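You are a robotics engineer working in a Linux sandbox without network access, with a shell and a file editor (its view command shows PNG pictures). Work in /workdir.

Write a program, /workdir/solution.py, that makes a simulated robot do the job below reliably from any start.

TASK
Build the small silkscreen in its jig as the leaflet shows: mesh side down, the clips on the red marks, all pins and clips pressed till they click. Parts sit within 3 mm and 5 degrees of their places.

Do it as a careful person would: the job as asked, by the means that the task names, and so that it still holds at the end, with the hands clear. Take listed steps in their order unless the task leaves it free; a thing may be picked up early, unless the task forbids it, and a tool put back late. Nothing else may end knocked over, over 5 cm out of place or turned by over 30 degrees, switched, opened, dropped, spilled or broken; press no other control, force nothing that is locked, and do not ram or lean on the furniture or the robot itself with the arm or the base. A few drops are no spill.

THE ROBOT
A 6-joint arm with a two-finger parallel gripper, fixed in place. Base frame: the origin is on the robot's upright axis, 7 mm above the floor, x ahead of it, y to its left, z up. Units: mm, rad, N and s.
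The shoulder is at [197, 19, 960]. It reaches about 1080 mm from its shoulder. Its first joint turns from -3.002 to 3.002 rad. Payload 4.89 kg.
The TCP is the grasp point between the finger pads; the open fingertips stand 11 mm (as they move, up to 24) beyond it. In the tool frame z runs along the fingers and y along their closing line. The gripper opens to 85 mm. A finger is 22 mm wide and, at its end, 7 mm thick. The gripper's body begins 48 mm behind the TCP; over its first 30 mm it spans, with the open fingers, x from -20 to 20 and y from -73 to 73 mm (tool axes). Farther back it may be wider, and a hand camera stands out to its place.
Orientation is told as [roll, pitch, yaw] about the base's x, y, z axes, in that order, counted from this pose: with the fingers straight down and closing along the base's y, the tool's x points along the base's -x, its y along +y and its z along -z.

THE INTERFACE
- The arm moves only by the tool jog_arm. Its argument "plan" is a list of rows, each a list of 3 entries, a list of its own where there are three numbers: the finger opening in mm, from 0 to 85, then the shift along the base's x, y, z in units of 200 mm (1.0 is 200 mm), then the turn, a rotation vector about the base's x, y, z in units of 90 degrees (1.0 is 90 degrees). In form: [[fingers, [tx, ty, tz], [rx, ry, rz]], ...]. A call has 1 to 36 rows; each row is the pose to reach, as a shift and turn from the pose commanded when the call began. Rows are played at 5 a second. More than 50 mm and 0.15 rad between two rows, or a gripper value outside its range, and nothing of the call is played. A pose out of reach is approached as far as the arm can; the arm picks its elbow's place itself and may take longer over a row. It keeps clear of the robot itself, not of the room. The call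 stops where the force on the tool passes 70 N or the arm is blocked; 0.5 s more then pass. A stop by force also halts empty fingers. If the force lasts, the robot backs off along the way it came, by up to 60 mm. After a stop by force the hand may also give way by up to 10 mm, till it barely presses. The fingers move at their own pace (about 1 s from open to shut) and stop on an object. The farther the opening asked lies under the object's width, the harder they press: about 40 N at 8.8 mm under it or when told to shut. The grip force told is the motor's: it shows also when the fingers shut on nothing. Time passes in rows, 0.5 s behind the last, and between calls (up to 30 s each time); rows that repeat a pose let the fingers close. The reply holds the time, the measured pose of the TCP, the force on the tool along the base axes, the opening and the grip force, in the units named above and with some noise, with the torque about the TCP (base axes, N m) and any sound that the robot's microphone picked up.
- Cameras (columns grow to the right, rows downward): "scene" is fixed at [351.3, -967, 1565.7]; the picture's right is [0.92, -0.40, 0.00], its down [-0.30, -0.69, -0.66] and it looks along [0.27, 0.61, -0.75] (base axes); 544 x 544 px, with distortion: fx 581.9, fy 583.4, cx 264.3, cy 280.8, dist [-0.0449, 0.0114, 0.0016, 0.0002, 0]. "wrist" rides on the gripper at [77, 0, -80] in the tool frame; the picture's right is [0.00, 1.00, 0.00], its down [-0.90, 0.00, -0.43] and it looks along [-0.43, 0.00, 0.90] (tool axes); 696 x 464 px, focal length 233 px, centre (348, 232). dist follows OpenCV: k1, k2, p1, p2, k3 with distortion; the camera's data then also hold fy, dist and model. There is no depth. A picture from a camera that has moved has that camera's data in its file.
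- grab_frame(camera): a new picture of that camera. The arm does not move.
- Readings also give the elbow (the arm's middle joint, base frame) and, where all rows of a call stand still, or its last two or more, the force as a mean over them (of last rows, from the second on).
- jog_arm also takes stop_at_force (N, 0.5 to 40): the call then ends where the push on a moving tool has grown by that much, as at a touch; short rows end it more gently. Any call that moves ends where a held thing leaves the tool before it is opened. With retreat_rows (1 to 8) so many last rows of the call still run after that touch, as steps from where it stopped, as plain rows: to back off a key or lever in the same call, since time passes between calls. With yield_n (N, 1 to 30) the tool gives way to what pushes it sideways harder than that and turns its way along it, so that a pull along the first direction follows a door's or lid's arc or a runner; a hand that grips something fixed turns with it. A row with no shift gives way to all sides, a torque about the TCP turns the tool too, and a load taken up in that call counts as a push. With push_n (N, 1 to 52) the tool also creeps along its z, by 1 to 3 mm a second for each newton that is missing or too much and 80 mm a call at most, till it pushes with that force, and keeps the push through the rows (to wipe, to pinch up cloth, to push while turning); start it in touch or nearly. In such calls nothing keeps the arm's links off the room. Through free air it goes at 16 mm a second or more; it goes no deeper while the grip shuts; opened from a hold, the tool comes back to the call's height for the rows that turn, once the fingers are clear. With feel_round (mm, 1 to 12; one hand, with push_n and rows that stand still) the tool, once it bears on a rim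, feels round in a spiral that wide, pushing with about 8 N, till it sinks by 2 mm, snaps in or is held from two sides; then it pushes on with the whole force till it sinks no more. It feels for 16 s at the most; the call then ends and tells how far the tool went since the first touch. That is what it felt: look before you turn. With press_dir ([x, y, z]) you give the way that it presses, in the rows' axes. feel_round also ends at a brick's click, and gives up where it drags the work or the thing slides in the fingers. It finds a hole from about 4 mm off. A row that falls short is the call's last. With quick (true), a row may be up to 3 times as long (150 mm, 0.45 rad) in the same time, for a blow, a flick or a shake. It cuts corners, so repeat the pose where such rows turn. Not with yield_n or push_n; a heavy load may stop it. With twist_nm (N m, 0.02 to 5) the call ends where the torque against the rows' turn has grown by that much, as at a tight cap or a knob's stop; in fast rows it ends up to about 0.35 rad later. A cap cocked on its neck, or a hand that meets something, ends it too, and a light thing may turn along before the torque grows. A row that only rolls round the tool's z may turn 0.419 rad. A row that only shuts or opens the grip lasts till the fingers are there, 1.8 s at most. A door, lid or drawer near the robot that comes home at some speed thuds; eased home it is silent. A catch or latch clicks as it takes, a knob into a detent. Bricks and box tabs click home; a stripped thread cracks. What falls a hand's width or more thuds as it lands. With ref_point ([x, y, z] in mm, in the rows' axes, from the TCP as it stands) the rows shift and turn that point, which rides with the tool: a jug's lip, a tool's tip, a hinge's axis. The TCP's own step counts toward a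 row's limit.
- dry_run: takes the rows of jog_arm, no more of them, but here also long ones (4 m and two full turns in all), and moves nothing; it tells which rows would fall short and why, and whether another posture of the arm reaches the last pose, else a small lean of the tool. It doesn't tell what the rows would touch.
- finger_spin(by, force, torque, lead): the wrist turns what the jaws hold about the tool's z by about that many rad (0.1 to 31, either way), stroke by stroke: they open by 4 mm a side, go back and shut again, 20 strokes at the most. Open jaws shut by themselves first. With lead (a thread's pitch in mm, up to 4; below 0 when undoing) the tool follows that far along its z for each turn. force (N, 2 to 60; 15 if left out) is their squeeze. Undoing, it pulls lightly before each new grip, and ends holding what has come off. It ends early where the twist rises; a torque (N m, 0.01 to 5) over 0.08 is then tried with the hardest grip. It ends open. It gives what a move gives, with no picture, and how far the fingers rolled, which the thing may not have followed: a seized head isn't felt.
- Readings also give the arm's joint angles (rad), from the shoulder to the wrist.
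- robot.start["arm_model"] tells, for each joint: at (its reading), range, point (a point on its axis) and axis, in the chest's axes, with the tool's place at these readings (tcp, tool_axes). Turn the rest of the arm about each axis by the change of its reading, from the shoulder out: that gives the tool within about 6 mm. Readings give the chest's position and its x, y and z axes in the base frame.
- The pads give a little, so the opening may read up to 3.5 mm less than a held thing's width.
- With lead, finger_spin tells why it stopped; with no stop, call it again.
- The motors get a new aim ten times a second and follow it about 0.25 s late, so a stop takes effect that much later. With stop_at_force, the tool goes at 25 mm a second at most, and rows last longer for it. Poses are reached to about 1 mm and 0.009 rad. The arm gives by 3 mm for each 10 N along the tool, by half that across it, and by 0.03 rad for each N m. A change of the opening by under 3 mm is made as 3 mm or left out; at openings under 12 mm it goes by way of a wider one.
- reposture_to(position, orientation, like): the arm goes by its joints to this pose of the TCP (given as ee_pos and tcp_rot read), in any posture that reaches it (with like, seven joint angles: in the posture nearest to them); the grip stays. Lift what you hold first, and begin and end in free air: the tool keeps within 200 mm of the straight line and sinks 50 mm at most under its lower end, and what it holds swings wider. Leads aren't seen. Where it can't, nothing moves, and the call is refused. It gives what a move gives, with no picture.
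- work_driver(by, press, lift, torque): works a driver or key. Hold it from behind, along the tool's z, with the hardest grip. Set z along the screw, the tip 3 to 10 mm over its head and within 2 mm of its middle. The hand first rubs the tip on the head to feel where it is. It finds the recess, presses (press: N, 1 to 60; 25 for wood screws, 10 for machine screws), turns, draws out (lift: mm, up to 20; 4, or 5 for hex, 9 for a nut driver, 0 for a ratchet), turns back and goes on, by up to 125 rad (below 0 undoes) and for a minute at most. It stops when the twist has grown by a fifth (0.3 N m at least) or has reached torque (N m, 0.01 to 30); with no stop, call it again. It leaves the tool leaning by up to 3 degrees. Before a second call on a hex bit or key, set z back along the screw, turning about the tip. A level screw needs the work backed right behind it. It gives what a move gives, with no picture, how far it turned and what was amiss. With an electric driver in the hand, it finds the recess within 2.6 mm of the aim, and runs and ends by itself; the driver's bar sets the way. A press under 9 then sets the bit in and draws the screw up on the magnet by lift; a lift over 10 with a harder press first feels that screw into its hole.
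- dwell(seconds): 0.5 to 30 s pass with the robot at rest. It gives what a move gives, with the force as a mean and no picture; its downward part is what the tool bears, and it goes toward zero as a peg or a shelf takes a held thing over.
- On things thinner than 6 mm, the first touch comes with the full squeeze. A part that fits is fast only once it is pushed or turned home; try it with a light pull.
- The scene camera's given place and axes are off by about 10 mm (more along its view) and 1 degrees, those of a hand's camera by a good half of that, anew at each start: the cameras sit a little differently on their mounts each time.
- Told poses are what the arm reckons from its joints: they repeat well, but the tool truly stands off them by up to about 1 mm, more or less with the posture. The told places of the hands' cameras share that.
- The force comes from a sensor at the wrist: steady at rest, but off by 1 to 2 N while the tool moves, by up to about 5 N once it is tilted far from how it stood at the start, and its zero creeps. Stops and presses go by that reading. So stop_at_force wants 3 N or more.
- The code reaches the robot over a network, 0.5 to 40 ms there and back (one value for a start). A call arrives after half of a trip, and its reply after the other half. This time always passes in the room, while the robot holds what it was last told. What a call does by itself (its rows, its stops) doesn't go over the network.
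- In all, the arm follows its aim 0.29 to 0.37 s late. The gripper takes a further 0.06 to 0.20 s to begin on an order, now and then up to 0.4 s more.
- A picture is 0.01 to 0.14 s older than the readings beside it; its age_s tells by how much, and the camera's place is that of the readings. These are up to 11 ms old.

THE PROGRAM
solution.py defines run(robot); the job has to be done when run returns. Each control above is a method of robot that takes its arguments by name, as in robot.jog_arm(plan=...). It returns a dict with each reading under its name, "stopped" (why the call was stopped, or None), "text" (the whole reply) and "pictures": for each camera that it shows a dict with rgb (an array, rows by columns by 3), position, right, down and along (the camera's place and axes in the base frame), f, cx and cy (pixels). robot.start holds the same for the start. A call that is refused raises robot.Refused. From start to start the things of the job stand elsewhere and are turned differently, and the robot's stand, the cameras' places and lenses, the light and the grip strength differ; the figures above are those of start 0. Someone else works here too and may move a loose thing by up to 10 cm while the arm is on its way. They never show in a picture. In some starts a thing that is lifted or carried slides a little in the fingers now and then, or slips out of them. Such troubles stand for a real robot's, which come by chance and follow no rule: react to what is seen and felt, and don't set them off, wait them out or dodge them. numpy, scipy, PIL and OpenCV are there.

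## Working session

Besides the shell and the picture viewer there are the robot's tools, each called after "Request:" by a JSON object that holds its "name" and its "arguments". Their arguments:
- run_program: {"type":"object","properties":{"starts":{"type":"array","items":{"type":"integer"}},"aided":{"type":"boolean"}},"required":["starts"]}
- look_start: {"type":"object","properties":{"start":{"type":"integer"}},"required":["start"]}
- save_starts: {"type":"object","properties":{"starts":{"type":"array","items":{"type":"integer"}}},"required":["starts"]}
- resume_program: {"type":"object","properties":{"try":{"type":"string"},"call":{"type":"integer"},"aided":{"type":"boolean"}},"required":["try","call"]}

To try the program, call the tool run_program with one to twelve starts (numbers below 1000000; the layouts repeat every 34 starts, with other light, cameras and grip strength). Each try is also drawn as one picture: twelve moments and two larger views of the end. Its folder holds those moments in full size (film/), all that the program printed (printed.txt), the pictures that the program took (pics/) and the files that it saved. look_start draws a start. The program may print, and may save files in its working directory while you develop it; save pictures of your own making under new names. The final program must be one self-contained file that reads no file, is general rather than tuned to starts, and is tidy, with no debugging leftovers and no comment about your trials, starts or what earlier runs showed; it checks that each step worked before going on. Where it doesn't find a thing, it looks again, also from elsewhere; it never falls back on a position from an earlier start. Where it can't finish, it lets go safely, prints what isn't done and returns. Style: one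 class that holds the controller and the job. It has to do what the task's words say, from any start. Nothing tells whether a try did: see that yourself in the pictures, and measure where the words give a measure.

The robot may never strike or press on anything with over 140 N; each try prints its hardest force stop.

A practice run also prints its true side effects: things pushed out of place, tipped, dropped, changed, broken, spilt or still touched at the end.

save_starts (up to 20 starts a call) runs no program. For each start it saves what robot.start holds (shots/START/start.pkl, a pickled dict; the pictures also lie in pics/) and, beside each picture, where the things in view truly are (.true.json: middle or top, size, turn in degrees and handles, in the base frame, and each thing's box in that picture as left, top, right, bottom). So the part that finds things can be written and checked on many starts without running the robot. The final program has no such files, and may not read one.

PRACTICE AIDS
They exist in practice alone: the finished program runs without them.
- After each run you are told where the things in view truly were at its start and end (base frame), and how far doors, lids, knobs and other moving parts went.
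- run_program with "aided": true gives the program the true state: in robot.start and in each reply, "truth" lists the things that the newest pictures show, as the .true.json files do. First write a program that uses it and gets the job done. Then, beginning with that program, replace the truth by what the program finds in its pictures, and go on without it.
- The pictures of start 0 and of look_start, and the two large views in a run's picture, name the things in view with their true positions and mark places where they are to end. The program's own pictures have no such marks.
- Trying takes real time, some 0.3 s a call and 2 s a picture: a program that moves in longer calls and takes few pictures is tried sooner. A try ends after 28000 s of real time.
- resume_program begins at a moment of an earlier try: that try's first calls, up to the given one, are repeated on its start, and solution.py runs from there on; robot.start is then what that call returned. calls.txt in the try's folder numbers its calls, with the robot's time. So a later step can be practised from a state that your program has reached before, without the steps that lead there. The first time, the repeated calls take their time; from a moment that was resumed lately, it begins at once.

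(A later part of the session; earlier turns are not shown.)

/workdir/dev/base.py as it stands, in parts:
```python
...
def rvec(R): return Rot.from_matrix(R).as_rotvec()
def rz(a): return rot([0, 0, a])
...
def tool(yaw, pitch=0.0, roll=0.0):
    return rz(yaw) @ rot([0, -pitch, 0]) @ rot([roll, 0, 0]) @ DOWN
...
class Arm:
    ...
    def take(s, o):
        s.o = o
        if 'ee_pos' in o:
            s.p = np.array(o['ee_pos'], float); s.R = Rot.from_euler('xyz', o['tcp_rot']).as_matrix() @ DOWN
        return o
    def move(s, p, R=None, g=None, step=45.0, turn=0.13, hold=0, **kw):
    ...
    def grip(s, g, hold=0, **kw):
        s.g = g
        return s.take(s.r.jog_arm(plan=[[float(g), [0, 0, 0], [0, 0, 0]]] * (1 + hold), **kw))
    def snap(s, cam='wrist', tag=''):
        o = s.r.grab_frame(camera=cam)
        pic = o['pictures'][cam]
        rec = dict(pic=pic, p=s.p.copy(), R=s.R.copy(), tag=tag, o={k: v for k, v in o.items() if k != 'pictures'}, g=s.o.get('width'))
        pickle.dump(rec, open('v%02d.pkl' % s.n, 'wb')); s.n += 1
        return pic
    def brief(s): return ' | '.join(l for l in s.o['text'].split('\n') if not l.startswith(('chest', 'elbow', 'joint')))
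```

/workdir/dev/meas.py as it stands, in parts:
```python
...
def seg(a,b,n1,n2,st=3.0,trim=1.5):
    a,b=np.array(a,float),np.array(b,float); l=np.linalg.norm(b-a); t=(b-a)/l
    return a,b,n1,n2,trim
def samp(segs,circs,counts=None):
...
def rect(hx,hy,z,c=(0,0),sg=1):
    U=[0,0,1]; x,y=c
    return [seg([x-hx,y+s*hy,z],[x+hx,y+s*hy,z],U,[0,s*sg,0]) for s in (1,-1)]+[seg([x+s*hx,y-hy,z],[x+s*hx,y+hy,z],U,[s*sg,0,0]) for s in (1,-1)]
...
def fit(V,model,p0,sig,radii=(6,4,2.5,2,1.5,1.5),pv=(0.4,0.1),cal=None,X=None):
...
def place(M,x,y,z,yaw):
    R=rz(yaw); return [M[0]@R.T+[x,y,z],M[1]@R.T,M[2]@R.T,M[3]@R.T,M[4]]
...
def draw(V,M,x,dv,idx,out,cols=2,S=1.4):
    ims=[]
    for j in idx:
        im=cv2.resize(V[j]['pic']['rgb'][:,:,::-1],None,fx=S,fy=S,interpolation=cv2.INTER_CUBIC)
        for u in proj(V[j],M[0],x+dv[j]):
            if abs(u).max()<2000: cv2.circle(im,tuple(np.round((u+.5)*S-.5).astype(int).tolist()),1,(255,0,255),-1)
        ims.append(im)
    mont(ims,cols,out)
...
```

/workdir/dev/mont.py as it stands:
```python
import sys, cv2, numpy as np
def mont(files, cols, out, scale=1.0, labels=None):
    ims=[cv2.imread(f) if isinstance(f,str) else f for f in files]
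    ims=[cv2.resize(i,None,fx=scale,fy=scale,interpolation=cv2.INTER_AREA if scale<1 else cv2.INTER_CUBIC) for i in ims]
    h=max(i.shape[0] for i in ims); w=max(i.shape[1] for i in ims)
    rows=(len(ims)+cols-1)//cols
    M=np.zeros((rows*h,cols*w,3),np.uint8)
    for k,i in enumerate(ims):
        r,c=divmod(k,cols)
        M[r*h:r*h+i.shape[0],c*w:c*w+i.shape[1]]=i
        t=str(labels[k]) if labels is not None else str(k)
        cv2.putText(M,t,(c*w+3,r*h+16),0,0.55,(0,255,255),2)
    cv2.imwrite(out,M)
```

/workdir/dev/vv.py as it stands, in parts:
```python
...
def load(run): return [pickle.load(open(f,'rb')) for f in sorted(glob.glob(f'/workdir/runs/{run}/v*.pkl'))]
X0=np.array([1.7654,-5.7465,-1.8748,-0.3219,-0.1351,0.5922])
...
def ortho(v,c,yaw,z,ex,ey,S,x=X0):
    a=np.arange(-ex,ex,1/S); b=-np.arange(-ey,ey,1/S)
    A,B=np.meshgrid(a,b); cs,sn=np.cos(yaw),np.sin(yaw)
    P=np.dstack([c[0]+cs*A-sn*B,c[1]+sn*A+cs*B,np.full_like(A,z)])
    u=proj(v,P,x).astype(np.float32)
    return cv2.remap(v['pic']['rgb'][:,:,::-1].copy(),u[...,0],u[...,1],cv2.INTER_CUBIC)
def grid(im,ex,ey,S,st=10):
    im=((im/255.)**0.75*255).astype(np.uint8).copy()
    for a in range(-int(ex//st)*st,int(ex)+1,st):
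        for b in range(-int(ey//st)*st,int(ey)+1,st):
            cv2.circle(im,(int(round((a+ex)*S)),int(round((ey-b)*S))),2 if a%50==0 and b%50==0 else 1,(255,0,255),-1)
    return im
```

View /workdir/view/a.png

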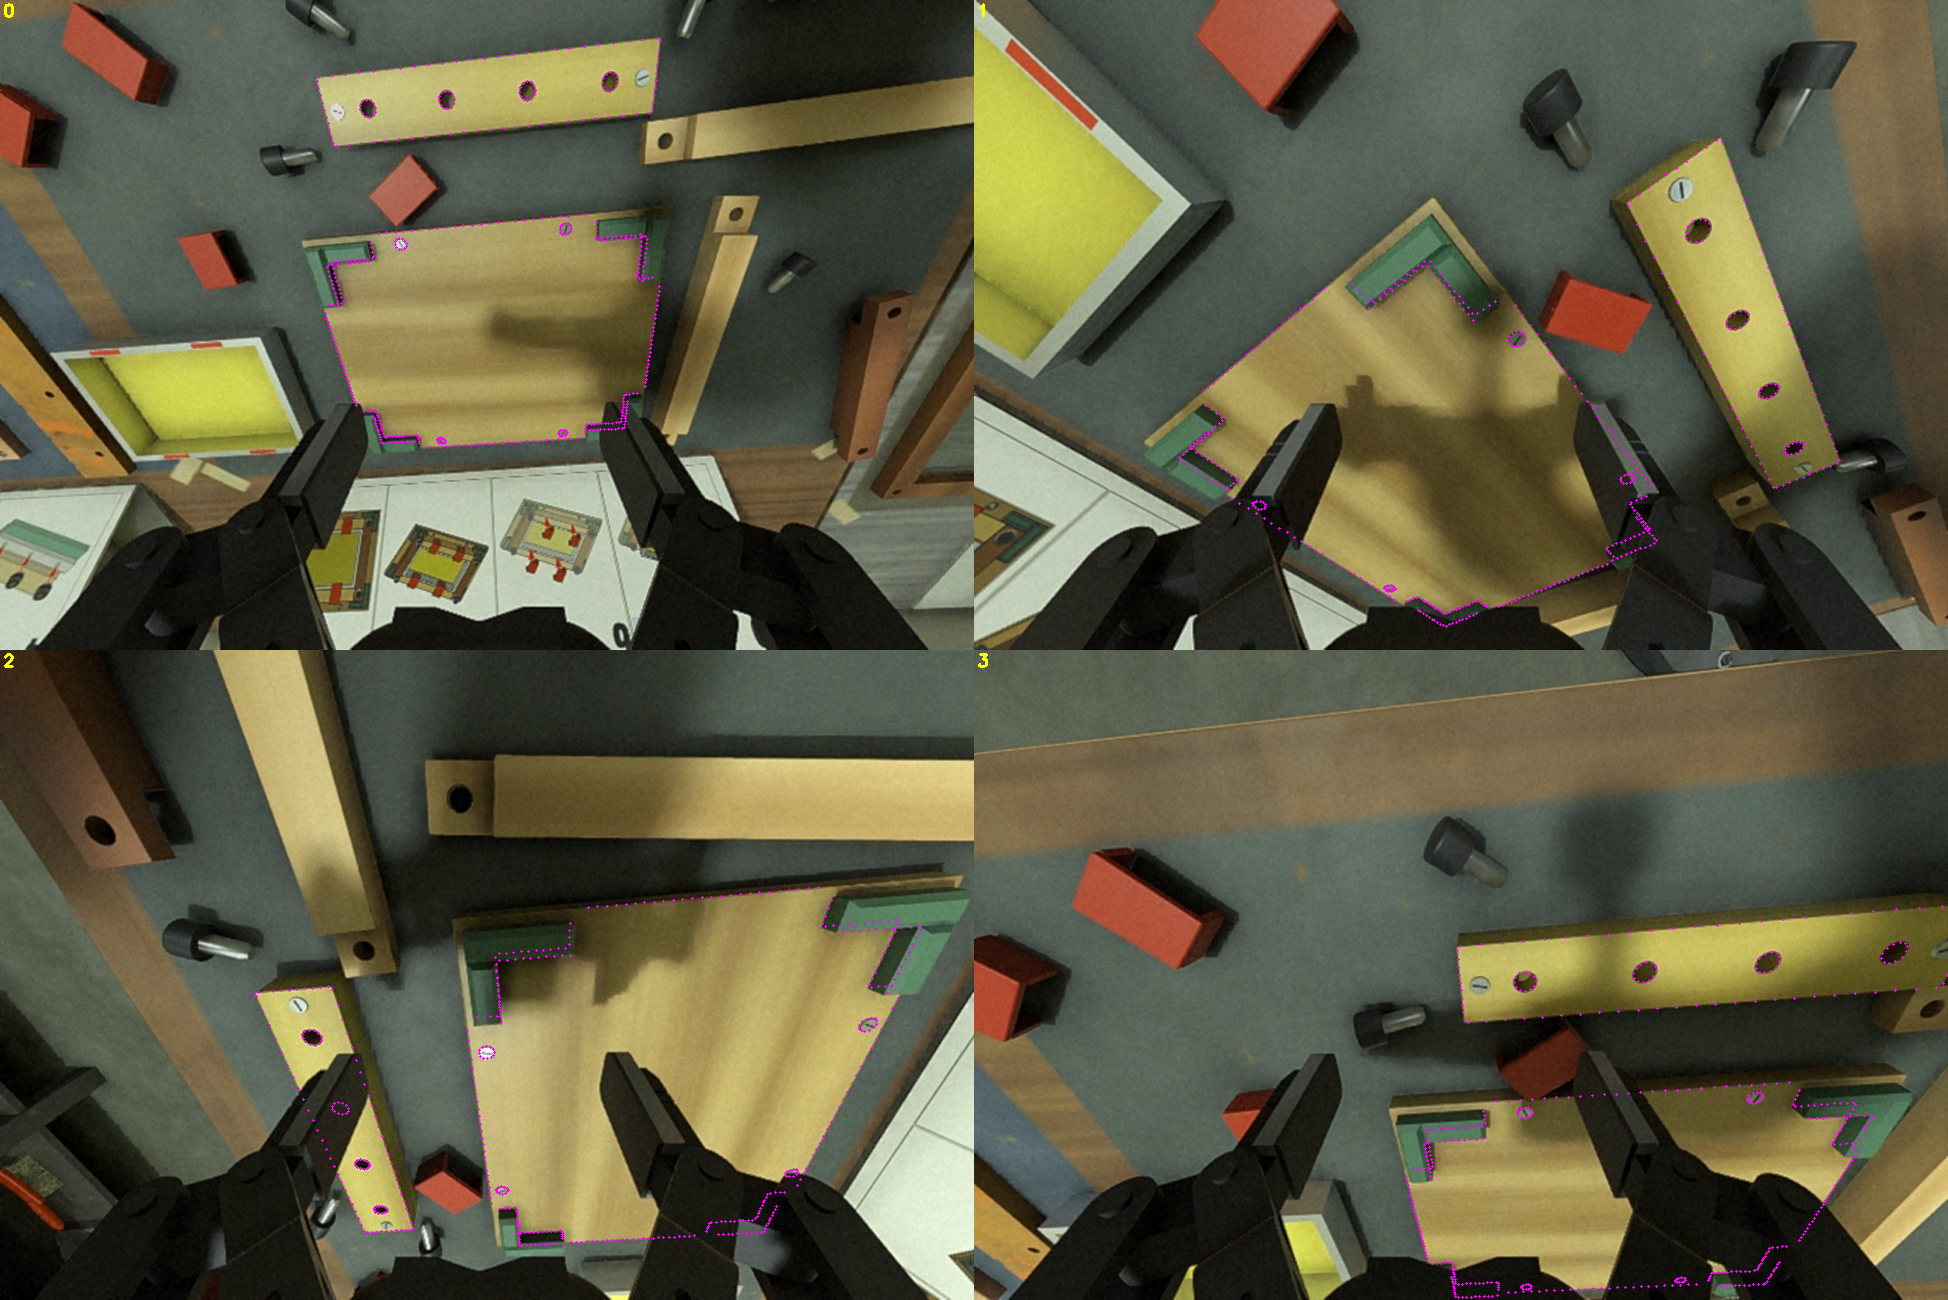

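```bash
cd /workdir; cat > dev/meas2.py <<'E'
import sys; sys.path.insert(0,'/workdir/dev')
from meas import *
import meas, vv
V=load('006_start0')[:29]
p0,x0,dv=pickle.load(open('dev/jig0.pkl','rb')); X0[:]=x0
U=[0,0,1]
def longbar(p,K):
    S=rect(p['sh'],p['w'],0)
    for s in (1,-1):
        S+=[seg([s*p['l'],-p['w'],-p['d']],[s*p['l'],p['w'],-p['d']],U,[s,0,0])]+[seg([s*(p['sh']+3),t*p['w'],-p['d']],[s*p['l'],t*p['w'],-p['d']],U,[0,t,0]) for t in (1,-1)]
    return place(samp(S,[([s*p['hx'],0,-p['d']],p['hr']) for s in (1,-1)],K),p['x'],p['y'],p['z'],p['a'])
def shortbar(p,K):
    S=rect(p['l'],p['w'],0)
    for s in (1,-1):
      for t in (1,-1):
        n=[0,t,0]; S+=[seg([s*p['sh'],t*p['w'],-10],[s*p['sh'],t*p['w'],-20],n,n),seg([s*p['sh'],t*p['w'],-p['d']],[s*p['l'],t*p['w'],-p['d']],n,n)]
    return place(samp(S,[([s*p['hx'],0,0],p['hr']) for s in (1,-1)],K),p['x'],p['y'],p['z'],p['a'])
def panel(p,K):
    S=rect(p['l'],p['w'],0)+rect(p['li'],p['wi'],0,sg=-1)
    for s in (1,-1):
      for t in (1,-1):
        for e in (1,-1): S+=[seg([s*p['mx']+e*p['ml'],t*51,0],[s*p['mx']+e*p['ml'],t*57,0],U,U)]
    return place(samp(S,[],K),p['x'],p['y'],p['z'],p['a'])
def clip(p,K):
    S=rect(p['l'],p['w'],0)
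    for s in (1,-1):
      for t in (1,-1):
        n=[s,0,0]; S+=[seg([s*p['l'],t*p['wi'],-4],[s*p['l'],t*p['wi'],-14],n,n),seg([s*p['l'],t*p['w'],-4],[s*p['l'],t*p['w'],-14],n,n)]
      S+=[seg([s*p['l'],-13,-p['d']],[s*p['l'],13,-p['d']],n,n)]
    return place(samp(S,[],K),p['x'],p['y'],p['z'],p['a'])
sig=dict(a=.03,x=2,y=2,z=2)
r=np.radians; RR=(4,3,2.5,2,1.5,1.5,1.5); pv=(0.15,0.03)
for c in ((687,-241,-1),(541,-201,96)):
    fit(V,longbar,dict(x=c[0],y=c[1],z=753,a=r(c[2]),l=105,w=11,sh=82.5,d=10,hx=94,hr=4.1),sig,RR,pv)
for c in ((470,-180,-83),(724,-95,-162)):
    fit(V,shortbar,dict(x=c[0],y=c[1],z=753,a=r(c[2]),l=80,w=11,sh=57.5,d=10,hx=69,hr=4.1),sig,RR,pv)
p,x,dv,K=fit(V,panel,dict(x=739,y=-644,z=753,a=r(-86),l=82,w=57,li=76,wi=51,mx=38,ml=11),sig,(6,5)+RR,pv)
draw(V,panel(p,K),x,dv,[27,28],'view/a.png')
for c in ((509,-599,-42),(578,-451,-140),(541,-676,50),(621,-587,-82)):
    fit(V,clip,dict(x=c[0],y=c[1],z=748,a=r(c[2]),l=12,w=18,wi=15,d=3),sig,RR,pv)
ims=[grid(ortho(V[j],c[:2],np.radians(c[2]),c[3],20,14,12),20,14,12,2) for j,c in ((17,(490,-292,74,741)),(18,(490,-292,74,741)),(9,(558,-518,9+90,740)),(8,(558,-518,99,740)),(20,(493,-485,0,740)),(21,(493,-485,0,740)),(14,(634,-189,-22,740)),(10,(558,-518,99,740)))]
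mont(ims,4,'view/b.png')
E
python3 dev/meas2.py
```

```text
x=687.705(0.11) y=-241.259(0.08) z=752.806(0.10) a=-0.014(0.00) l=105.128(0.11) w=11.072(0.02) sh=82.712(0.10) d=10.030(0.07) hx=94.047(0.11) hr=4.056(0.05)
med 0.10300555080174029 929 cal [ 1.92  -5.574 -2.104 -0.281 -0.178  0.634] [0. 0. 0. 0. 0. 0.]
x=541.962(0.05) y=-201.013(0.12) z=752.661(0.09) a=1.681(0.00) l=105.056(0.11) w=11.090(0.02) sh=82.555(0.11) d=10.030(0.07) hx=93.932(0.12) hr=4.045(0.04)
med 0.12874808162450263 1100 cal [ 1.92  -5.574 -2.104 -0.281 -0.178  0.634] [0. 0. 0. 0. 0. 0.]
x=470.857(0.09) y=-180.199(0.17) z=752.447(0.11) a=-1.446(0.00) l=79.998(0.15) w=10.938(0.03) sh=57.729(0.18) d=9.700(0.13) hx=68.887(0.15) hr=4.091(0.05)
med 0.18542733788492466 579 cal [ 1.92  -5.574 -2.104 -0.281 -0.178  0.634] [0. 0. 0. 0. 0. 0.]
x=724.478(1.03) y=-94.805(1.11) z=752.190(0.71) a=-2.831(0.00) l=79.975(1.03) w=10.961(0.13) sh=57.317(1.08) d=9.920(0.20) hx=68.694(1.04) hr=3.904(0.14)
med 0.09195955842737773 95 cal [ 1.92  -5.574 -2.104 -0.281 -0.178  0.634] [0. 0. 0. 0. 0. 0.]
x=739.101(0.10) y=-644.205(0.10) z=752.972(0.08) a=-1.495(0.00) l=82.441(0.07) w=57.480(0.06) li=75.895(0.07) wi=50.937(0.06) mx=39.981(0.08) ml=11.779(0.07)
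med 0.14592003822326904 1346 cal [ 1.92  -5.574 -2.104 -0.281 -0.178  0.634] [0. 0. 0. 0. 0. 0.]
x=509.277(0.06) y=-599.575(0.07) z=747.371(0.09) a=-0.727(0.00) l=12.003(0.03) w=18.068(0.04) wi=14.934(0.10) d=2.396(0.11)
med 0.22336141765117007 603 cal [ 1.92  -5.574 -2.104 -0.281 -0.178  0.634] [0. 0. 0. 0. 0. 0.]
x=578.300(0.05) y=-451.036(0.05) z=747.452(0.08) a=-2.452(0.00) l=12.078(0.03) w=18.264(0.03) wi=14.929(0.08) d=2.205(0.12)
med 0.2299581617117061 1061 cal [ 1.92  -5.574 -2.104 -0.281 -0.178  0.634] [0. 0. 0. 0. 0. 0.]
x=541.141(0.07) y=-676.322(0.11) z=747.333(0.09) a=0.875(0.00) l=11.989(0.05) w=18.072(0.05) wi=14.907(0.09) d=2.490(0.09)
med 0.17936415970324204 486 cal [ 1.92  -5.574 -2.104 -0.281 -0.178  0.634] [0. 0. 0. 0. 0. 0.]
x=621.079(0.06) y=-587.692(0.06) z=747.489(0.08) a=-1.428(0.00) l=12.062(0.03) w=18.181(0.04) wi=14.787(0.09) d=1.851(0.12)
med 0.25443036854268275 875 cal [ 1.92  -5.574 -2.104 -0.281 -0.178  0.634] [0. 0. 0. 0. 0. 0.]
```

View /workdir/view/b.png

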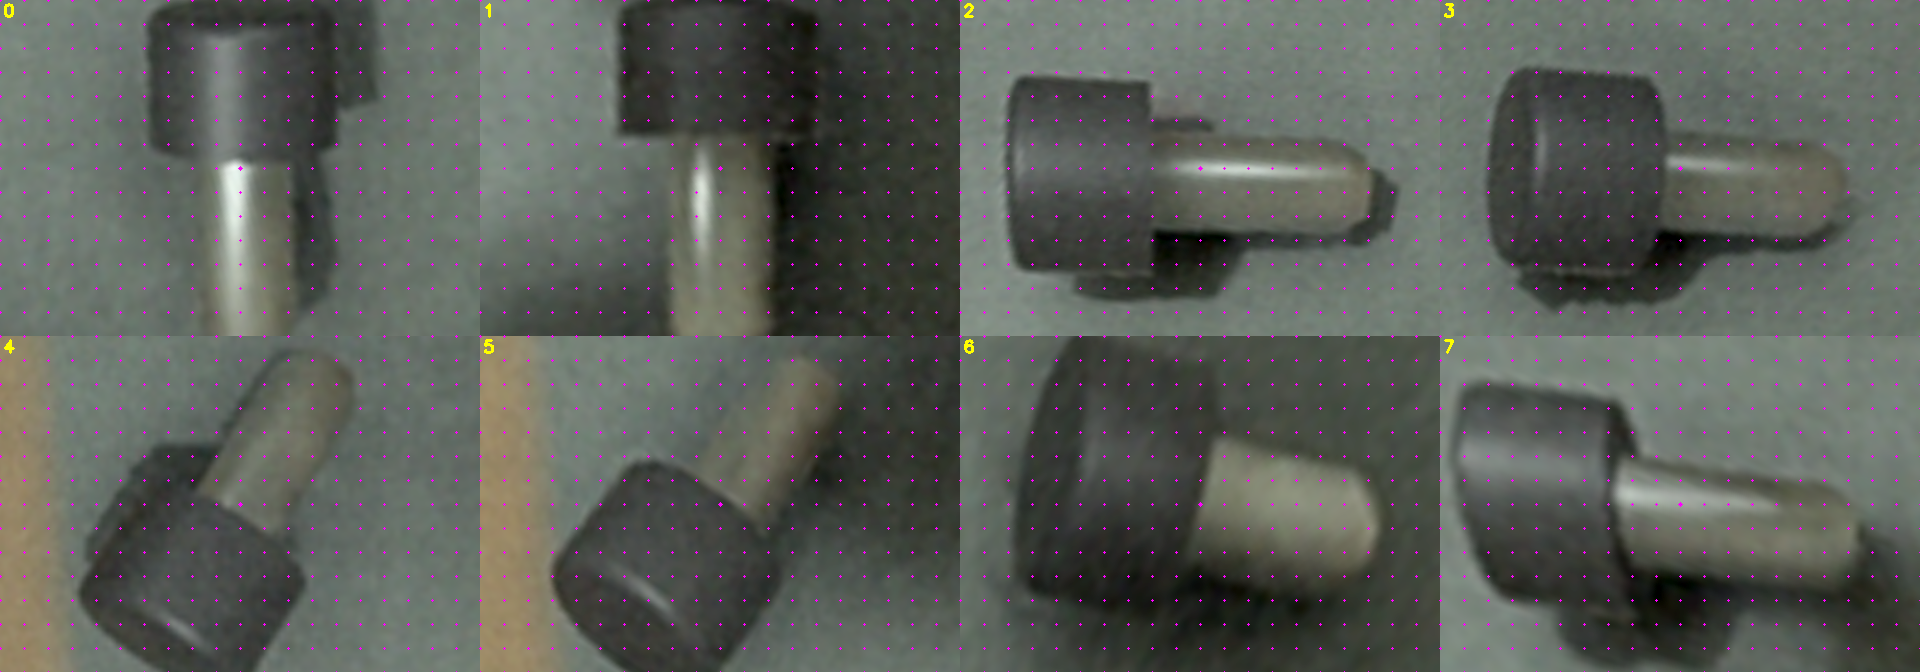

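```bash
cd /workdir; cat >> dev/base.py <<'E'
    def fine(s, p, R, n=6, tol=0.2, rtol=0.003, verbose=False, **kw):
        for k in range(n):
            s.move(p, R, hold=1, **kw)
            e, w = s.p - p, rvec(s.R @ R.T)
            if verbose: print('   fine', k, e, w)
            if s.o['stopped'] or (np.linalg.norm(e) < tol and np.linalg.norm(w) < rtol): break
UP = np.array([0, 0, 1.0])
np.set_printoptions(precision=4, suppress=True)
def tip(w): return 11 - 44 + np.sqrt(57.5 ** 2 - (w / 2 - 5.7) ** 2)
JA = np.radians(-85.34); T = 732.7
def J(x, y, z): return np.array([695.27, -395.4, T + 9]) + rz(JA) @ np.array([x, y, z], float)
E
cat > dev/x3.py <<'E'
def run(robot):
    a = Arm(robot)
    def bar(c, yaw, tgt, tyaw):
        R = tool(yaw); p = np.array([c[0], c[1], T + 7 + tip(22)])
        a.move(p + 70 * UP, R, g=36); a.fine(p + 25 * UP, R, verbose=True); a.snap()
        a.move(p, R, stop_at_force=6, step=6); print('at', a.p - p, a.brief())
        a.grip(0, hold=1); print('grip', a.p - p, a.brief())
        d = a.p - p; dR = a.R @ R.T
        a.move(p + 60 * UP, R); a.snap()
        R2 = tool(tyaw); q = J(tgt[0], tgt[1], 7 + tip(22))
        a.move(q + 50 * UP, R2); a.fine(q + 24 * UP, R2); a.fine(q + 14 * UP, R2, verbose=True); a.snap()
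        a.move(q - 3 * UP, R2, stop_at_force=8, step=2); print('set', a.p - q, a.brief())
        a.grip(34, hold=1); print('open', a.p - q, a.brief())
        a.move(q + 50 * UP, R2); a.snap()
    a.move([600, -300, 900], tool(0))
    bar((687.7, -241.26), -0.014, (0, 69.4), JA)
    bar((541.96, -201.0), 1.681 - np.pi, (0, -69.4), JA)
    bar((470.86, -180.2), -1.446, (94.3, 0), JA + np.pi / 2)
    bar((724.5, -94.8), -2.831 + np.pi, (-94.3, 0), JA + np.pi / 2)
E
cat dev/base.py dev/x3.py > solution.py
```

```text
(no output)
```

Request:
{"name": "run_program", "arguments": {"starts": [0], "aided": true}}

```text
start 0: the program ran to its end; ended at 136 s after 120 calls; force stops 0; side effects: none; picture: runs/007_start0/film.png
truly, at the start (base frame, mm): long frame bar middle [687.0, -241.0, 743.0], turned -1.0 degrees; short frame bar middle [470.0, -180.0, 743.0], turned -83.0 degrees; long frame bar middle [541.0, -201.0, 743.0], turned 96.0 degrees; short frame bar middle [724.0, -95.0, 743.0], turned -162.0 degrees; yellow mesh panel middle [739.0, -644.0, 743.0], turned -86.0 degrees; corner pin middle [493.0, -485.0, 740.0], turned 90.0 degrees; corner pin middle [490.0, -292.0, 741.0], turned 164.0 degrees; corner pin middle [634.0, -189.0, 740.0], turned -22.0 degrees; corner pin middle [558.0, -518.0, 740.0], turned 99.0 degrees; red frame clip middle [509.0, -599.0, 741.0], turned -42.0 degrees; red frame clip middle [578.0, -451.0, 741.0], turned -140.0 degrees; red frame clip middle [541.0, -676.0, 741.0], turned 50.0 degrees; red frame clip middle [621.0, -587.0, 741.0], turned -82.0 degrees
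truly, at the end (base frame, mm): long frame bar middle [764.0, -390.0, 752.0], turned -85.0 degrees; short frame bar middle [703.0, -489.0, 752.0], turned 5.0 degrees; long frame bar middle [557.0, -248.0, 743.0], turned 100.0 degrees; short frame bar middle [687.0, -302.0, 752.0], turned -175.0 degrees; yellow mesh panel middle [739.0, -644.0, 743.0], turned -86.0 degrees; corner pin middle [493.0, -485.0, 740.0], turned 90.0 degrees; corner pin middle [490.0, -292.0, 741.0], turned 164.0 degrees; corner pin middle [634.0, -189.0, 740.0], turned -22.0 degrees; corner pin middle [558.0, -518.0, 740.0], turned 99.0 degrees; red frame clip middle [509.0, -599.0, 741.0], turned -42.0 degrees; red frame clip middle [578.0, -451.0, 741.0], turned -140.0 degrees; red frame clip middle [541.0, -676.0, 741.0], turned 50.0 degrees; red frame clip middle [621.0, -587.0, 741.0], turned -82.0 degrees; silkscreen leaflet middle [927.0, -388.0, 866.0], turned -84.0 degrees; framed glass middle [752.0, 66.0, 739.0], turned 5.0 degrees
 | mean force: [0.32, 0.46, -0.17] | moment: [-0.08, 0.04, 0.01] | width: 21.9 | gripper_force: 39.9
   fine 0 [ 0.2688  1.0883 -0.3552] [ 0.0016  0.0051 -0.0013]
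   fine 1 [ 0.2688 -0.3117  0.4448] [-0.0018 -0.0032 -0.0013]
   fine 2 [ 0.3688 -0.4117  0.6448] [-0.0018 -0.0032 -0.0013]
   fine 3 [-0.4312 -0.0117 -0.4552] [ 0.011   0.0009 -0.0013]
   fine 4 [-0.6312  0.3883  0.1448] [-0.009  -0.0008  0.0057]
   fine 5 [ 0.3688 -0.3117  0.0448] [ 0.0027  0.0042 -0.0023]
set [ 0.6688  0.0883 -0.3552] t: 98.6 | ee_pos: [703.6, -489.3, 772.6] | tcp_rot: [0.0, 0.002, 0.08] | wrist_force: [-1.7, 2.4, 6.0] | moment: [-0.03, -0.11, -0.18] | width: 21.9 | gripper_force: 40.0
open [ 0.7688  0.1883 -0.3552] t: 100.5 | ee_pos: [703.7, -489.2, 772.6] | tcp_rot: [0.0, 0.002, 0.08] | wrist_force: [0.3, 0.0, -0.2] | mean force: [0.21, -0.02, -0.35] | moment: [0.01, 0.05, 0.0] | width: 34.0 | gripper_force: 0.0
   fine 0 [0.3    0.1    0.0448] [0.0019 0.0006 0.0054]
   fine 1 [-0.1    -1.     -0.0552] [0.0019 0.0006 0.0054]
   fine 2 [0.2    0.2    0.0448] [ 0.0019  0.0006 -0.0036]
   fine 3 [0.2    0.3    0.0448] [-0.0044  0.0039 -0.0036]
   fine 4 [0.2    0.3    0.1448] [-0.0016 -0.0079  0.0074]
   fine 5 [-0.5    -0.7     0.0448] [ 0.0019  0.0006 -0.0036]
at [ 0.2     0.4    -0.6552] t: 112.1 | ee_pos: [724.7, -94.4, 763.3] | tcp_rot: [0.002, 0.0, 0.309] | wrist_force: [0.5, 0.2, -0.3] | moment: [-0.02, 0.06, 0.01] | width: 36.7 | gripper_force: 0.0
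grip [0.6    0.4    0.5448] t: 113.8 | ee_pos: [725.1, -94.4, 764.5] | tcp_rot: [0.002, 0.0, 0.309] | wrist_force: [0.4, 0.2, -0.1] | mean force: [0.3, 0.42, -0.08] | moment: [-0.04, 0.06, 0.0] | width: 21.9 | gripper_force: 39.6
   fine 0 [-0.6088  0.2117  0.1448] [ 0.0056 -0.0066  0.0037]
   fine 1 [ 0.2912 -0.3883 -0.1552] [ 0.0016  0.0051 -0.0043]
   fine 2 [-0.1088 -0.0883  0.3448] [-0.0038 -0.0023  0.0047]
   fine 3 [-0.1088 -0.0883  0.0448] [ 0.0014  0.0071 -0.0043]
   fine 4 [-0.1088 -0.0883  0.1448] [-0.0028 -0.0022  0.0047]
   fine 5 [0.3912 0.8117 0.0448] [ 0.0054 -0.0046 -0.0043]
set [ 0.3912 -0.5883  0.4448] t: 132.9 | ee_pos: [688.0, -302.0, 773.4] | tcp_rot: [-0.002, -0.004, 0.085] | wrist_force: [1.5, -0.5, 4.2] | moment: [0.08, 0.24, 0.03] | width: 21.9 | gripper_force: 40.0
open [ 0.2912 -0.5883  0.5448] t: 134.8 | ee_pos: [687.9, -302.0, 773.5] | tcp_rot: [-0.003, -0.002, 0.085] | wrist_force: [0.1, -0.2, 0.3] | mean force: [0.07, -0.13, 0.12] | moment: [0.05, 0.01, 0.01] | width: 34.0 | gripper_force: 0.0
```

```bash
cd /workdir; cut -c1-260 runs/007_start0/printed.txt | head -48; python3 -c "
import sys,glob,cv2; sys.path.insert(0,'dev')
from mont import mont
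f=sorted(glob.glob('runs/007_start0/pics/*wrist.png'))[1:]
mont(f,4,'view/b.png',0.7)
"
```

```text
   fine 0 [0.     0.26   0.0448] [ 0.002 -0.     0.004]
   fine 1 [0.     0.26   0.0448] [ 0.002 -0.    -0.005]
   fine 2 [0.     0.36   0.0448] [-0.007   0.0031  0.004 ]
   fine 3 [0.     0.26   0.0448] [ 0.002 -0.    -0.005]
   fine 4 [-0.4    -0.74    0.2448] [-0.0021 -0.007   0.003 ]
   fine 5 [ 0.9     0.16   -1.1552] [ 0.0021  0.004  -0.005 ]
at [-0.6    -0.54    0.4448] t: 13.7 | ee_pos: [687.1, -241.8, 764.4] | tcp_rot: [0.002, 0.002, -0.01] | wrist_force: [0.4, 0.0, -0.4] | moment: [-0.01, 0.04, 0.01] | width: 36.7 | gripper_force: 0.1
grip [-0.6    -0.54    0.7448] t: 15.3 | ee_pos: [687.1, -241.8, 764.7] | tcp_rot: [0.002, 0.002, -0.01] | wrist_force: [-0.1, 0.1, 1.0] | mean force: [0.22, 0.28, 0.4] | moment: [0.03, -0.07, 0.03] | width: 21.9 | gripper_force: 39.7
   fine 0 [-0.5406 -0.1382 -0.2552] [-0.0052  0.0026 -0.0025]
   fine 1 [ 0.4594 -0.6382 -0.1552] [ 0.003   0.0002 -0.0025]
   fine 2 [-0.0406  0.5618  0.4448] [ 0.003   0.0002 -0.0025]
   fine 3 [-0.4406 -0.5382  0.2448] [-0.0043  0.0036  0.0065]
   fine 4 [ 0.9594  0.0618 -0.1552] [ 0.004   0.0003 -0.0025]
   fine 5 [-0.5406 -0.4382 -0.0552] [-0.0087 -0.0047 -0.0025]
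stopped stopped in row 9: the force on the tool changed by as much as was asked; the commanded pose now lies on the row's line, as far along as the tool got
set [0.0594 0.3618 0.9448] t: 34.5 | ee_pos: [764.5, -389.4, 773.9] | tcp_rot: [-0.004, 0.002, -1.489] | wrist_force: [-0.1, 0.3, 0.2] | moment: [-0.11, 0.0, -0.01] | width: 21.9 | gripper_force: 39.7 | stopped in row 9: the force on the tool changed by as muc
open [0.0594 0.4618 0.9448] t: 35.9 | ee_pos: [764.5, -389.3, 773.9] | tcp_rot: [-0.004, 0.002, -1.489] | wrist_force: [0.0, 0.2, 0.1] | mean force: [-0.07, 0.24, 0.02] | moment: [-0.01, 0.0, 0.0] | width: 33.5 | gripper_force: 0.0
   fine 0 [0.04   0.3    0.0448] [ 0.      0.     -0.0004]
   fine 1 [0.14   0.3    0.2448] [ 0.      0.     -0.0004]
   fine 2 [0.04   0.3    0.1448] [ 0.      0.     -0.0004]
   fine 3 [-0.36   -1.     -0.1552] [ 0.      0.     -0.0004]
   fine 4 [-0.06    0.1     0.1448] [ 0.      0.     -0.0004]
stopped stopped in row 5: the force on the tool changed by as much as was asked; the commanded pose now lies on the row's line, as far along as the tool got
at [ 0.44    0.2    11.5448] t: 46.0 | ee_pos: [542.4, -200.8, 775.5] | tcp_rot: [0.002, 0.0, -1.461] | wrist_force: [-1.6, 1.1, 5.6] | moment: [0.09, -0.18, 0.0] | width: 36.7 | gripper_force: 0.2 | stopped in row 5: the force on the tool changed by as much a
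grip [ 0.44    0.5    12.7448] t: 47.9 | ee_pos: [542.4, -200.5, 776.7] | tcp_rot: [0.0, 0.0, -1.461] | wrist_force: [-0.7, 0.1, 3.4] | mean force: [-0.33, 0.1, 2.63] | moment: [0.07, 0.0, 0.01] | width: 0.0 | gripper_force: 29.9
stopped stopped in row 2: the held thing left the tool; the commanded pose is now the measured one
   fine 0 [ 0.6006  0.8382 -0.3552] [0.007  0.0006 0.0045]
   fine 1 [-0.3994 -0.2618 -0.2552] [-0.0047 -0.0034 -0.0045]
   fine 2 [-0.2994 -0.2618 -0.3552] [-0.0023  0.0038  0.0045]
   fine 3 [0.3006 0.6382 0.7448] [ 0.007   0.0006 -0.0045]
   fine 4 [ 0.0006 -0.1618 -0.3552] [-0.0047 -0.0044 -0.0045]
   fine 5 [ 0.1006 -0.1618 -0.3552] [-0.0023  0.0038  0.0035]
set [ 0.2006 -0.2618 -2.2552] t: 65.2 | ee_pos: [626.3, -401.3, 770.7] | tcp_rot: [0.007, 0.003, -1.485] | wrist_force: [0.1, -0.5, 0.4] | moment: [0.07, 0.02, 0.01] | width: 0.0 | gripper_force: 32.3
open [ 0.2006 -0.2618 -2.1552] t: 66.8 | ee_pos: [626.3, -401.3, 770.8] | tcp_rot: [0.007, 0.003, -1.485] | wrist_force: [0.0, -0.5, 0.7] | mean force: [-0.04, -0.32, 0.55] | moment: [0.08, 0.02, 0.01] | width: 34.0 | gripper_force: 0.0
   fine 0 [0.04   0.1    0.2448] [0.0037 0.0025 0.004 ]
   fine 1 [-0.16    0.3     0.3448] [-0.0087 -0.0031  0.004 ]
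   fine 2 [ 0.44   -0.4    -0.5552] [ 0.004   0.0005 -0.004 ]
   fine 3 [ 0.64   -0.3     0.4448] [ 0.0037  0.0025 -0.004 ]
   fine 4 [-0.46    0.      0.5448] [0.003  0.0004 0.004 ]
   fine 5 [-0.36    0.     -0.5552] [-0.0087 -0.0031  0.004 ]
at [ 0.04    0.2    -0.1552] t: 77.9 | ee_pos: [470.9, -180.0, 763.8] | tcp_rot: [-0.002, 0.003, -1.451] | wrist_force: [0.2, 0.4, -0.5] | moment: [-0.06, 0.05, 0.02] | width: 36.7 | gripper_force: 0.0
grip [ 0.04    0.3    -0.0552] t: 79.3 | ee_pos: [470.9, -179.9, 763.9] | tcp_rot: [-0.002, 0.003, -1.451] | wrist_force: [0.2, 0.6, -0.5] | mean force: [0.32, 0.46, -0.17] | moment: [-0.08, 0.04, 0.01] | width: 21.9 | gripper_force: 39.9
   fine 0 [ 0.2688  1.0883 -0.3552] [ 0.0016  0.0051 -0.0013]
   fine 1 [ 0.2688 -0.3117  0.4448] [-0.0018 -0.0032 -0.0013]
   fine 2 [ 0.3688 -0.4117  0.6448] [-0.0018 -0.0032 -0.0013]
   fine 3 [-0.4312 -0.0117 -0.4552] [ 0.011   0.0009 -0.0013]
   fine 4 [-0.6312  0.3883  0.1448] [-0.009  -0.0008  0.0057]
   fine 5 [ 0.3688 -0.3117  0.0448] [ 0.0027  0.0042 -0.0023]
```

View /workdir/view/b.png

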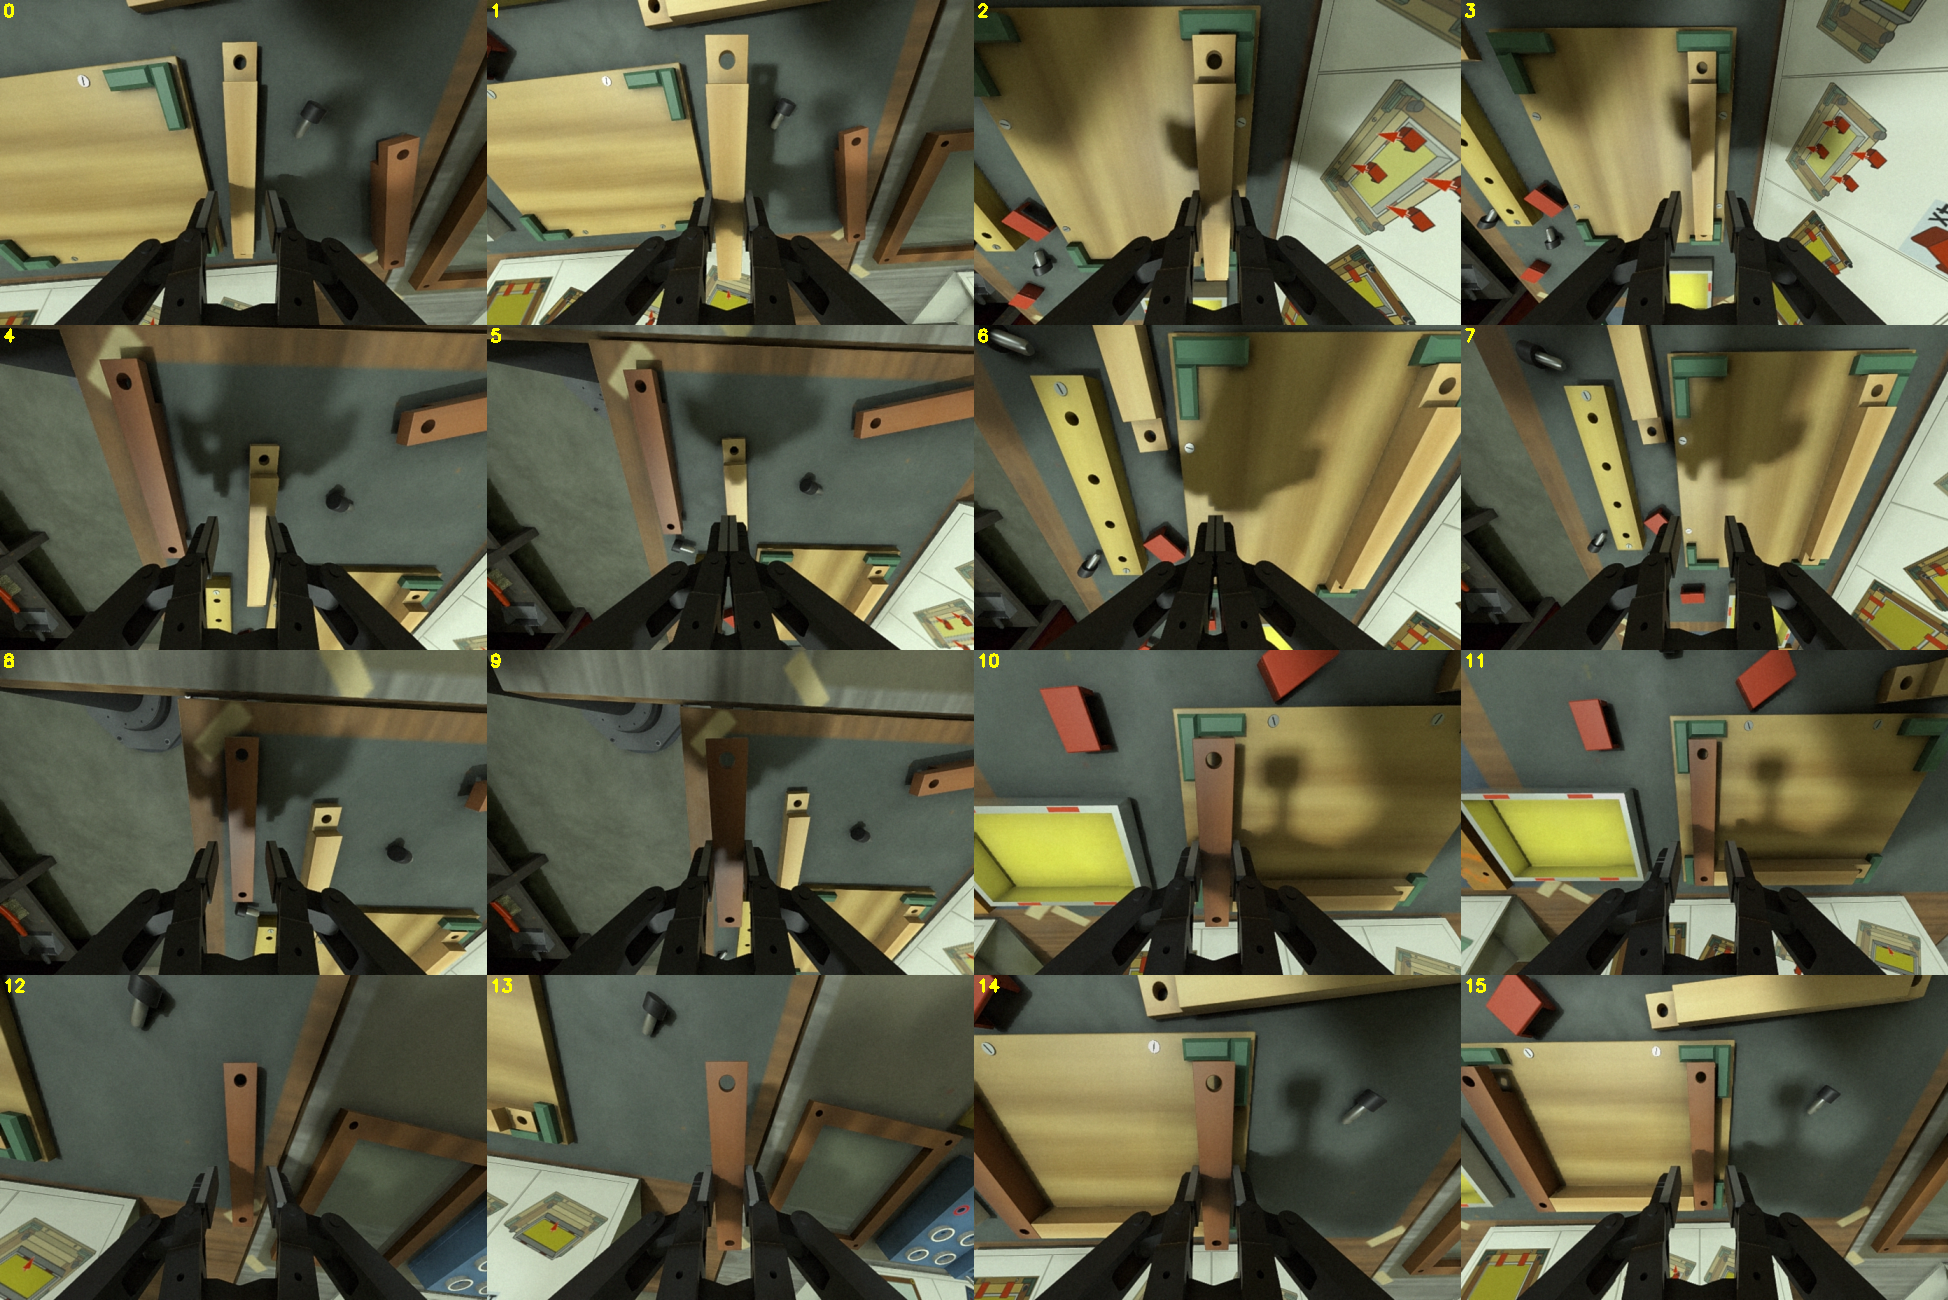

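```bash
cd /workdir; cat > dev/x4.py <<'E'
def run(robot):
    a = Arm(robot)
    a.move([650, -400, 850], tool(0), hold=3)
    def step(d, w, n=1):
        a.take(robot.jog_arm(plan=[[85, (np.array(d) / 200).tolist(), (np.array(w) / (np.pi / 2)).tolist()]] * n))
    p0, R0 = a.p.copy(), a.R.copy(); q0 = np.array(a.o['joint angles'])
    c = np.zeros(6)
    def go(d, w, n=1):
        step(d, w, n); c[:] += np.r_[d, w]
        print(np.round(c[:3], 2), np.round(c[3:] * 1000, 1), '|', np.round(a.p - p0, 1), np.round(rvec(a.R @ R0.T) * 1000), np.round((np.array(a.o['joint angles']) - q0)[[0, 1, 3, 4, 5, 6]] * 1000))
    Z = [0, 0, 0]
    go(Z, Z)
    for s in [1] * 7 + [-1] * 8: go(Z, [0, 0, s * 0.002])
    for s in [1] * 7 + [-1] * 7: go([s * 0.25, 0, 0], Z)
    for s in [1] * 5 + [-1] * 5: go(Z, [s * 0.002, 0, 0])
    for s in [-1] * 8: go([0, 0, 2 * s], Z)
    for s in [1] * 3: go([0, 0, 2 * s], Z)
E
cat dev/base.py dev/x4.py > solution.py
```

```text
(no output)
```

Request:
{"name": "run_program", "arguments": {"starts": [0], "aided": true}}

```text
start 0: the program ran to its end; ended at 45 s after 52 calls; force stops 0; side effects: none; picture: runs/008_start0/film.png
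truly, at the start (base frame, mm): long frame bar middle [687.0, -241.0, 743.0], turned -1.0 degrees; short frame bar middle [470.0, -180.0, 743.0], turned -83.0 degrees; long frame bar middle [541.0, -201.0, 743.0], turned 96.0 degrees; short frame bar middle [724.0, -95.0, 743.0], turned -162.0 degrees; yellow mesh panel middle [739.0, -644.0, 743.0], turned -86.0 degrees; corner pin middle [493.0, -485.0, 740.0], turned 90.0 degrees; corner pin middle [490.0, -292.0, 741.0], turned 164.0 degrees; corner pin middle [634.0, -189.0, 740.0], turned -22.0 degrees; corner pin middle [558.0, -518.0, 740.0], turned 99.0 degrees; red frame clip middle [509.0, -599.0, 741.0], turned -42.0 degrees; red frame clip middle [578.0, -451.0, 741.0], turned -140.0 degrees; red frame clip middle [541.0, -676.0, 741.0], turned 50.0 degrees; red frame clip middle [621.0, -587.0, 741.0], turned -82.0 degrees
truly, at the end (base frame, mm): long frame bar middle [687.0, -241.0, 743.0], turned -1.0 degrees; short frame bar middle [470.0, -180.0, 743.0], turned -83.0 degrees; long frame bar middle [541.0, -201.0, 743.0], turned 96.0 degrees; short frame bar middle [724.0, -95.0, 743.0], turned -162.0 degrees; yellow mesh panel middle [739.0, -644.0, 743.0], turned -86.0 degrees; corner pin middle [493.0, -485.0, 740.0], turned 90.0 degrees; corner pin middle [490.0, -292.0, 741.0], turned 164.0 degrees; corner pin middle [634.0, -189.0, 740.0], turned -22.0 degrees; corner pin middle [558.0, -518.0, 740.0], turned 99.0 degrees; red frame clip middle [509.0, -599.0, 741.0], turned -42.0 degrees; red frame clip middle [578.0, -451.0, 741.0], turned -140.0 degrees; red frame clip middle [541.0, -676.0, 741.0], turned 50.0 degrees; red frame clip middle [621.0, -587.0, 741.0], turned -82.0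 degrees; silkscreen leaflet middle [927.0, -388.0, 866.0], turned -84.0 degrees; worn rubber middle [736.0, -784.0, 738.0], turned 5.0 degrees
.5 0.  0. ] [ 0.  0. -2.] | [ 1.1 -0.3  0.1] [0. 0. 0.] [ 1.  2. -4. -2.  0.  0.]
[1.75 0.   0.  ] [ 0.  0. -2.] | [ 1.1 -0.3  0.1] [0. 0. 0.] [ 1.  2. -4. -2.  0.  0.]
[1.5 0.  0. ] [ 0.  0. -2.] | [ 1.1 -0.3  0.1] [0. 0. 0.] [ 1.  2. -4. -2.  0.  0.]
[1.25 0.   0.  ] [ 0.  0. -2.] | [ 1.1 -0.3  0.1] [0. 0. 0.] [ 1.  2. -4. -2.  0.  0.]
[1. 0. 0.] [ 0.  0. -2.] | [ 1.1 -0.3  0.1] [0. 0. 0.] [ 1.  2. -4. -2.  0.  0.]
[0.75 0.   0.  ] [ 0.  0. -2.] | [ 1.1 -0.3  0.1] [0. 0. 0.] [ 1.  2. -4. -2.  0.  0.]
[0.5 0.  0. ] [ 0.  0. -2.] | [ 1.1 -0.3  0.1] [0. 0. 0.] [ 1.  2. -4. -2.  0.  0.]
[0.25 0.   0.  ] [ 0.  0. -2.] | [ 0.1 -0.2  0.2] [-0. -2.  0.] [0. 0. 0. 0. 0. 0.]
[0. 0. 0.] [ 0.  0. -2.] | [ 0.1 -0.2  0.1] [0. 0. 0.] [0. 0. 0. 0. 0. 0.]
[0. 0. 0.] [ 2.  0. -2.] | [ 0.1 -0.2  0.1] [0. 0. 0.] [0. 0. 0. 0. 0. 0.]
[0. 0. 0.] [ 4.  0. -2.] | [ 0.1 -0.2  0.1] [0. 0. 0.] [0. 0. 0. 0. 0. 0.]
[0. 0. 0.] [ 6.  0. -2.] | [ 0.1 -0.2  0.1] [0. 0. 0.] [0. 0. 0. 0. 0. 0.]
[0. 0. 0.] [ 8.  0. -2.] | [ 0.  -0.3  0.1] [ 8. -3.  0.] [-2.  2. -2. -5. -9. -3.]
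[0. 0. 0.] [10.  0. -2.] | [ 0.1 -0.2  0.1] [ 8. -3.  0.] [-2.  2. -2. -5. -9. -3.]
[0. 0. 0.] [ 8.  0. -2.] | [ 0.1 -0.2  0.1] [ 8. -3.  0.] [-2.  2. -2. -5. -9. -3.]
[0. 0. 0.] [ 6.  0. -2.] | [ 0.1 -0.3  0.1] [ 8. -3.  0.] [-2.  2. -2. -5. -9. -3.]
[0. 0. 0.] [ 4.  0. -2.] | [ 0.2 -0.2  0.2] [-0. -2.  0.] [0. 0. 0. 0. 0. 0.]
[0. 0. 0.] [ 2.  0. -2.] | [ 0.1 -0.2  0.2] [0. 0. 0.] [0. 0. 0. 0. 0. 0.]
[0. 0. 0.] [ 0.  0. -2.] | [ 0.1 -0.2  0.2] [0. 0. 0.] [0. 0. 0. 0. 0. 0.]
[ 0.  0. -2.] [ 0.  0. -2.] | [ 0.3 -0.1 -1.2] [-0. -2.  0.] [0. 2. 1. 3. 0. 0.]
[ 0.  0. -4.] [ 0.  0. -2.] | [ 0.2 -0.1 -3.7] [-0. -2.  0.] [0. 6. 3. 7. 0. 0.]
[ 0.  0. -6.] [ 0.  0. -2.] | [ 0.3 -0.1 -5.6] [0. 0. 0.] [ 0.  9.  5. 10.  0.  0.]
[ 0.  0. -8.] [ 0.  0. -2.] | [ 0.2  0.2 -7.7] [0. 0. 0.] [ 0. 11.  5. 16.  0.  0.]
[  0.   0. -10.] [ 0.  0. -2.] | [ 0.2 -0.2 -9.8] [0. 0. 0.] [ 0. 14.  7. 19.  0.  0.]
[  0.   0. -12.] [ 0.  0. -2.] | [  0.2   0.3 -12. ] [0. 0. 0.] [ 0. 16.  8. 23.  0.  0.]
[  0.   0. -14.] [ 0.  0. -2.] | [  0.3  -0.2 -13. ] [0. 0. 0.] [ 0. 18. 10. 26.  0.  0.]
[  0.   0. -16.] [ 0.  0. -2.] | [  0.6  -0.2 -15.3] [0. 0. 0.] [ 0. 20. 10. 30.  0.  0.]
[  0.   0. -14.] [ 0.  0. -2.] | [  0.5   0.  -13.3] [0. 0. 0.] [ 0. 18. 10. 26.  0.  0.]
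[  0.   0. -12.] [ 0.  0. -2.] | [  0.4  -0.1 -11.6] [-0. -2.  0.] [ 1. 16.  8. 24.  0.  0.]
[  0.   0. -10.] [ 0.  0. -2.] | [ 0.5  0.  -9.7] [-0. -2.  0.] [ 1. 13.  7. 19.  0.  0.]
```

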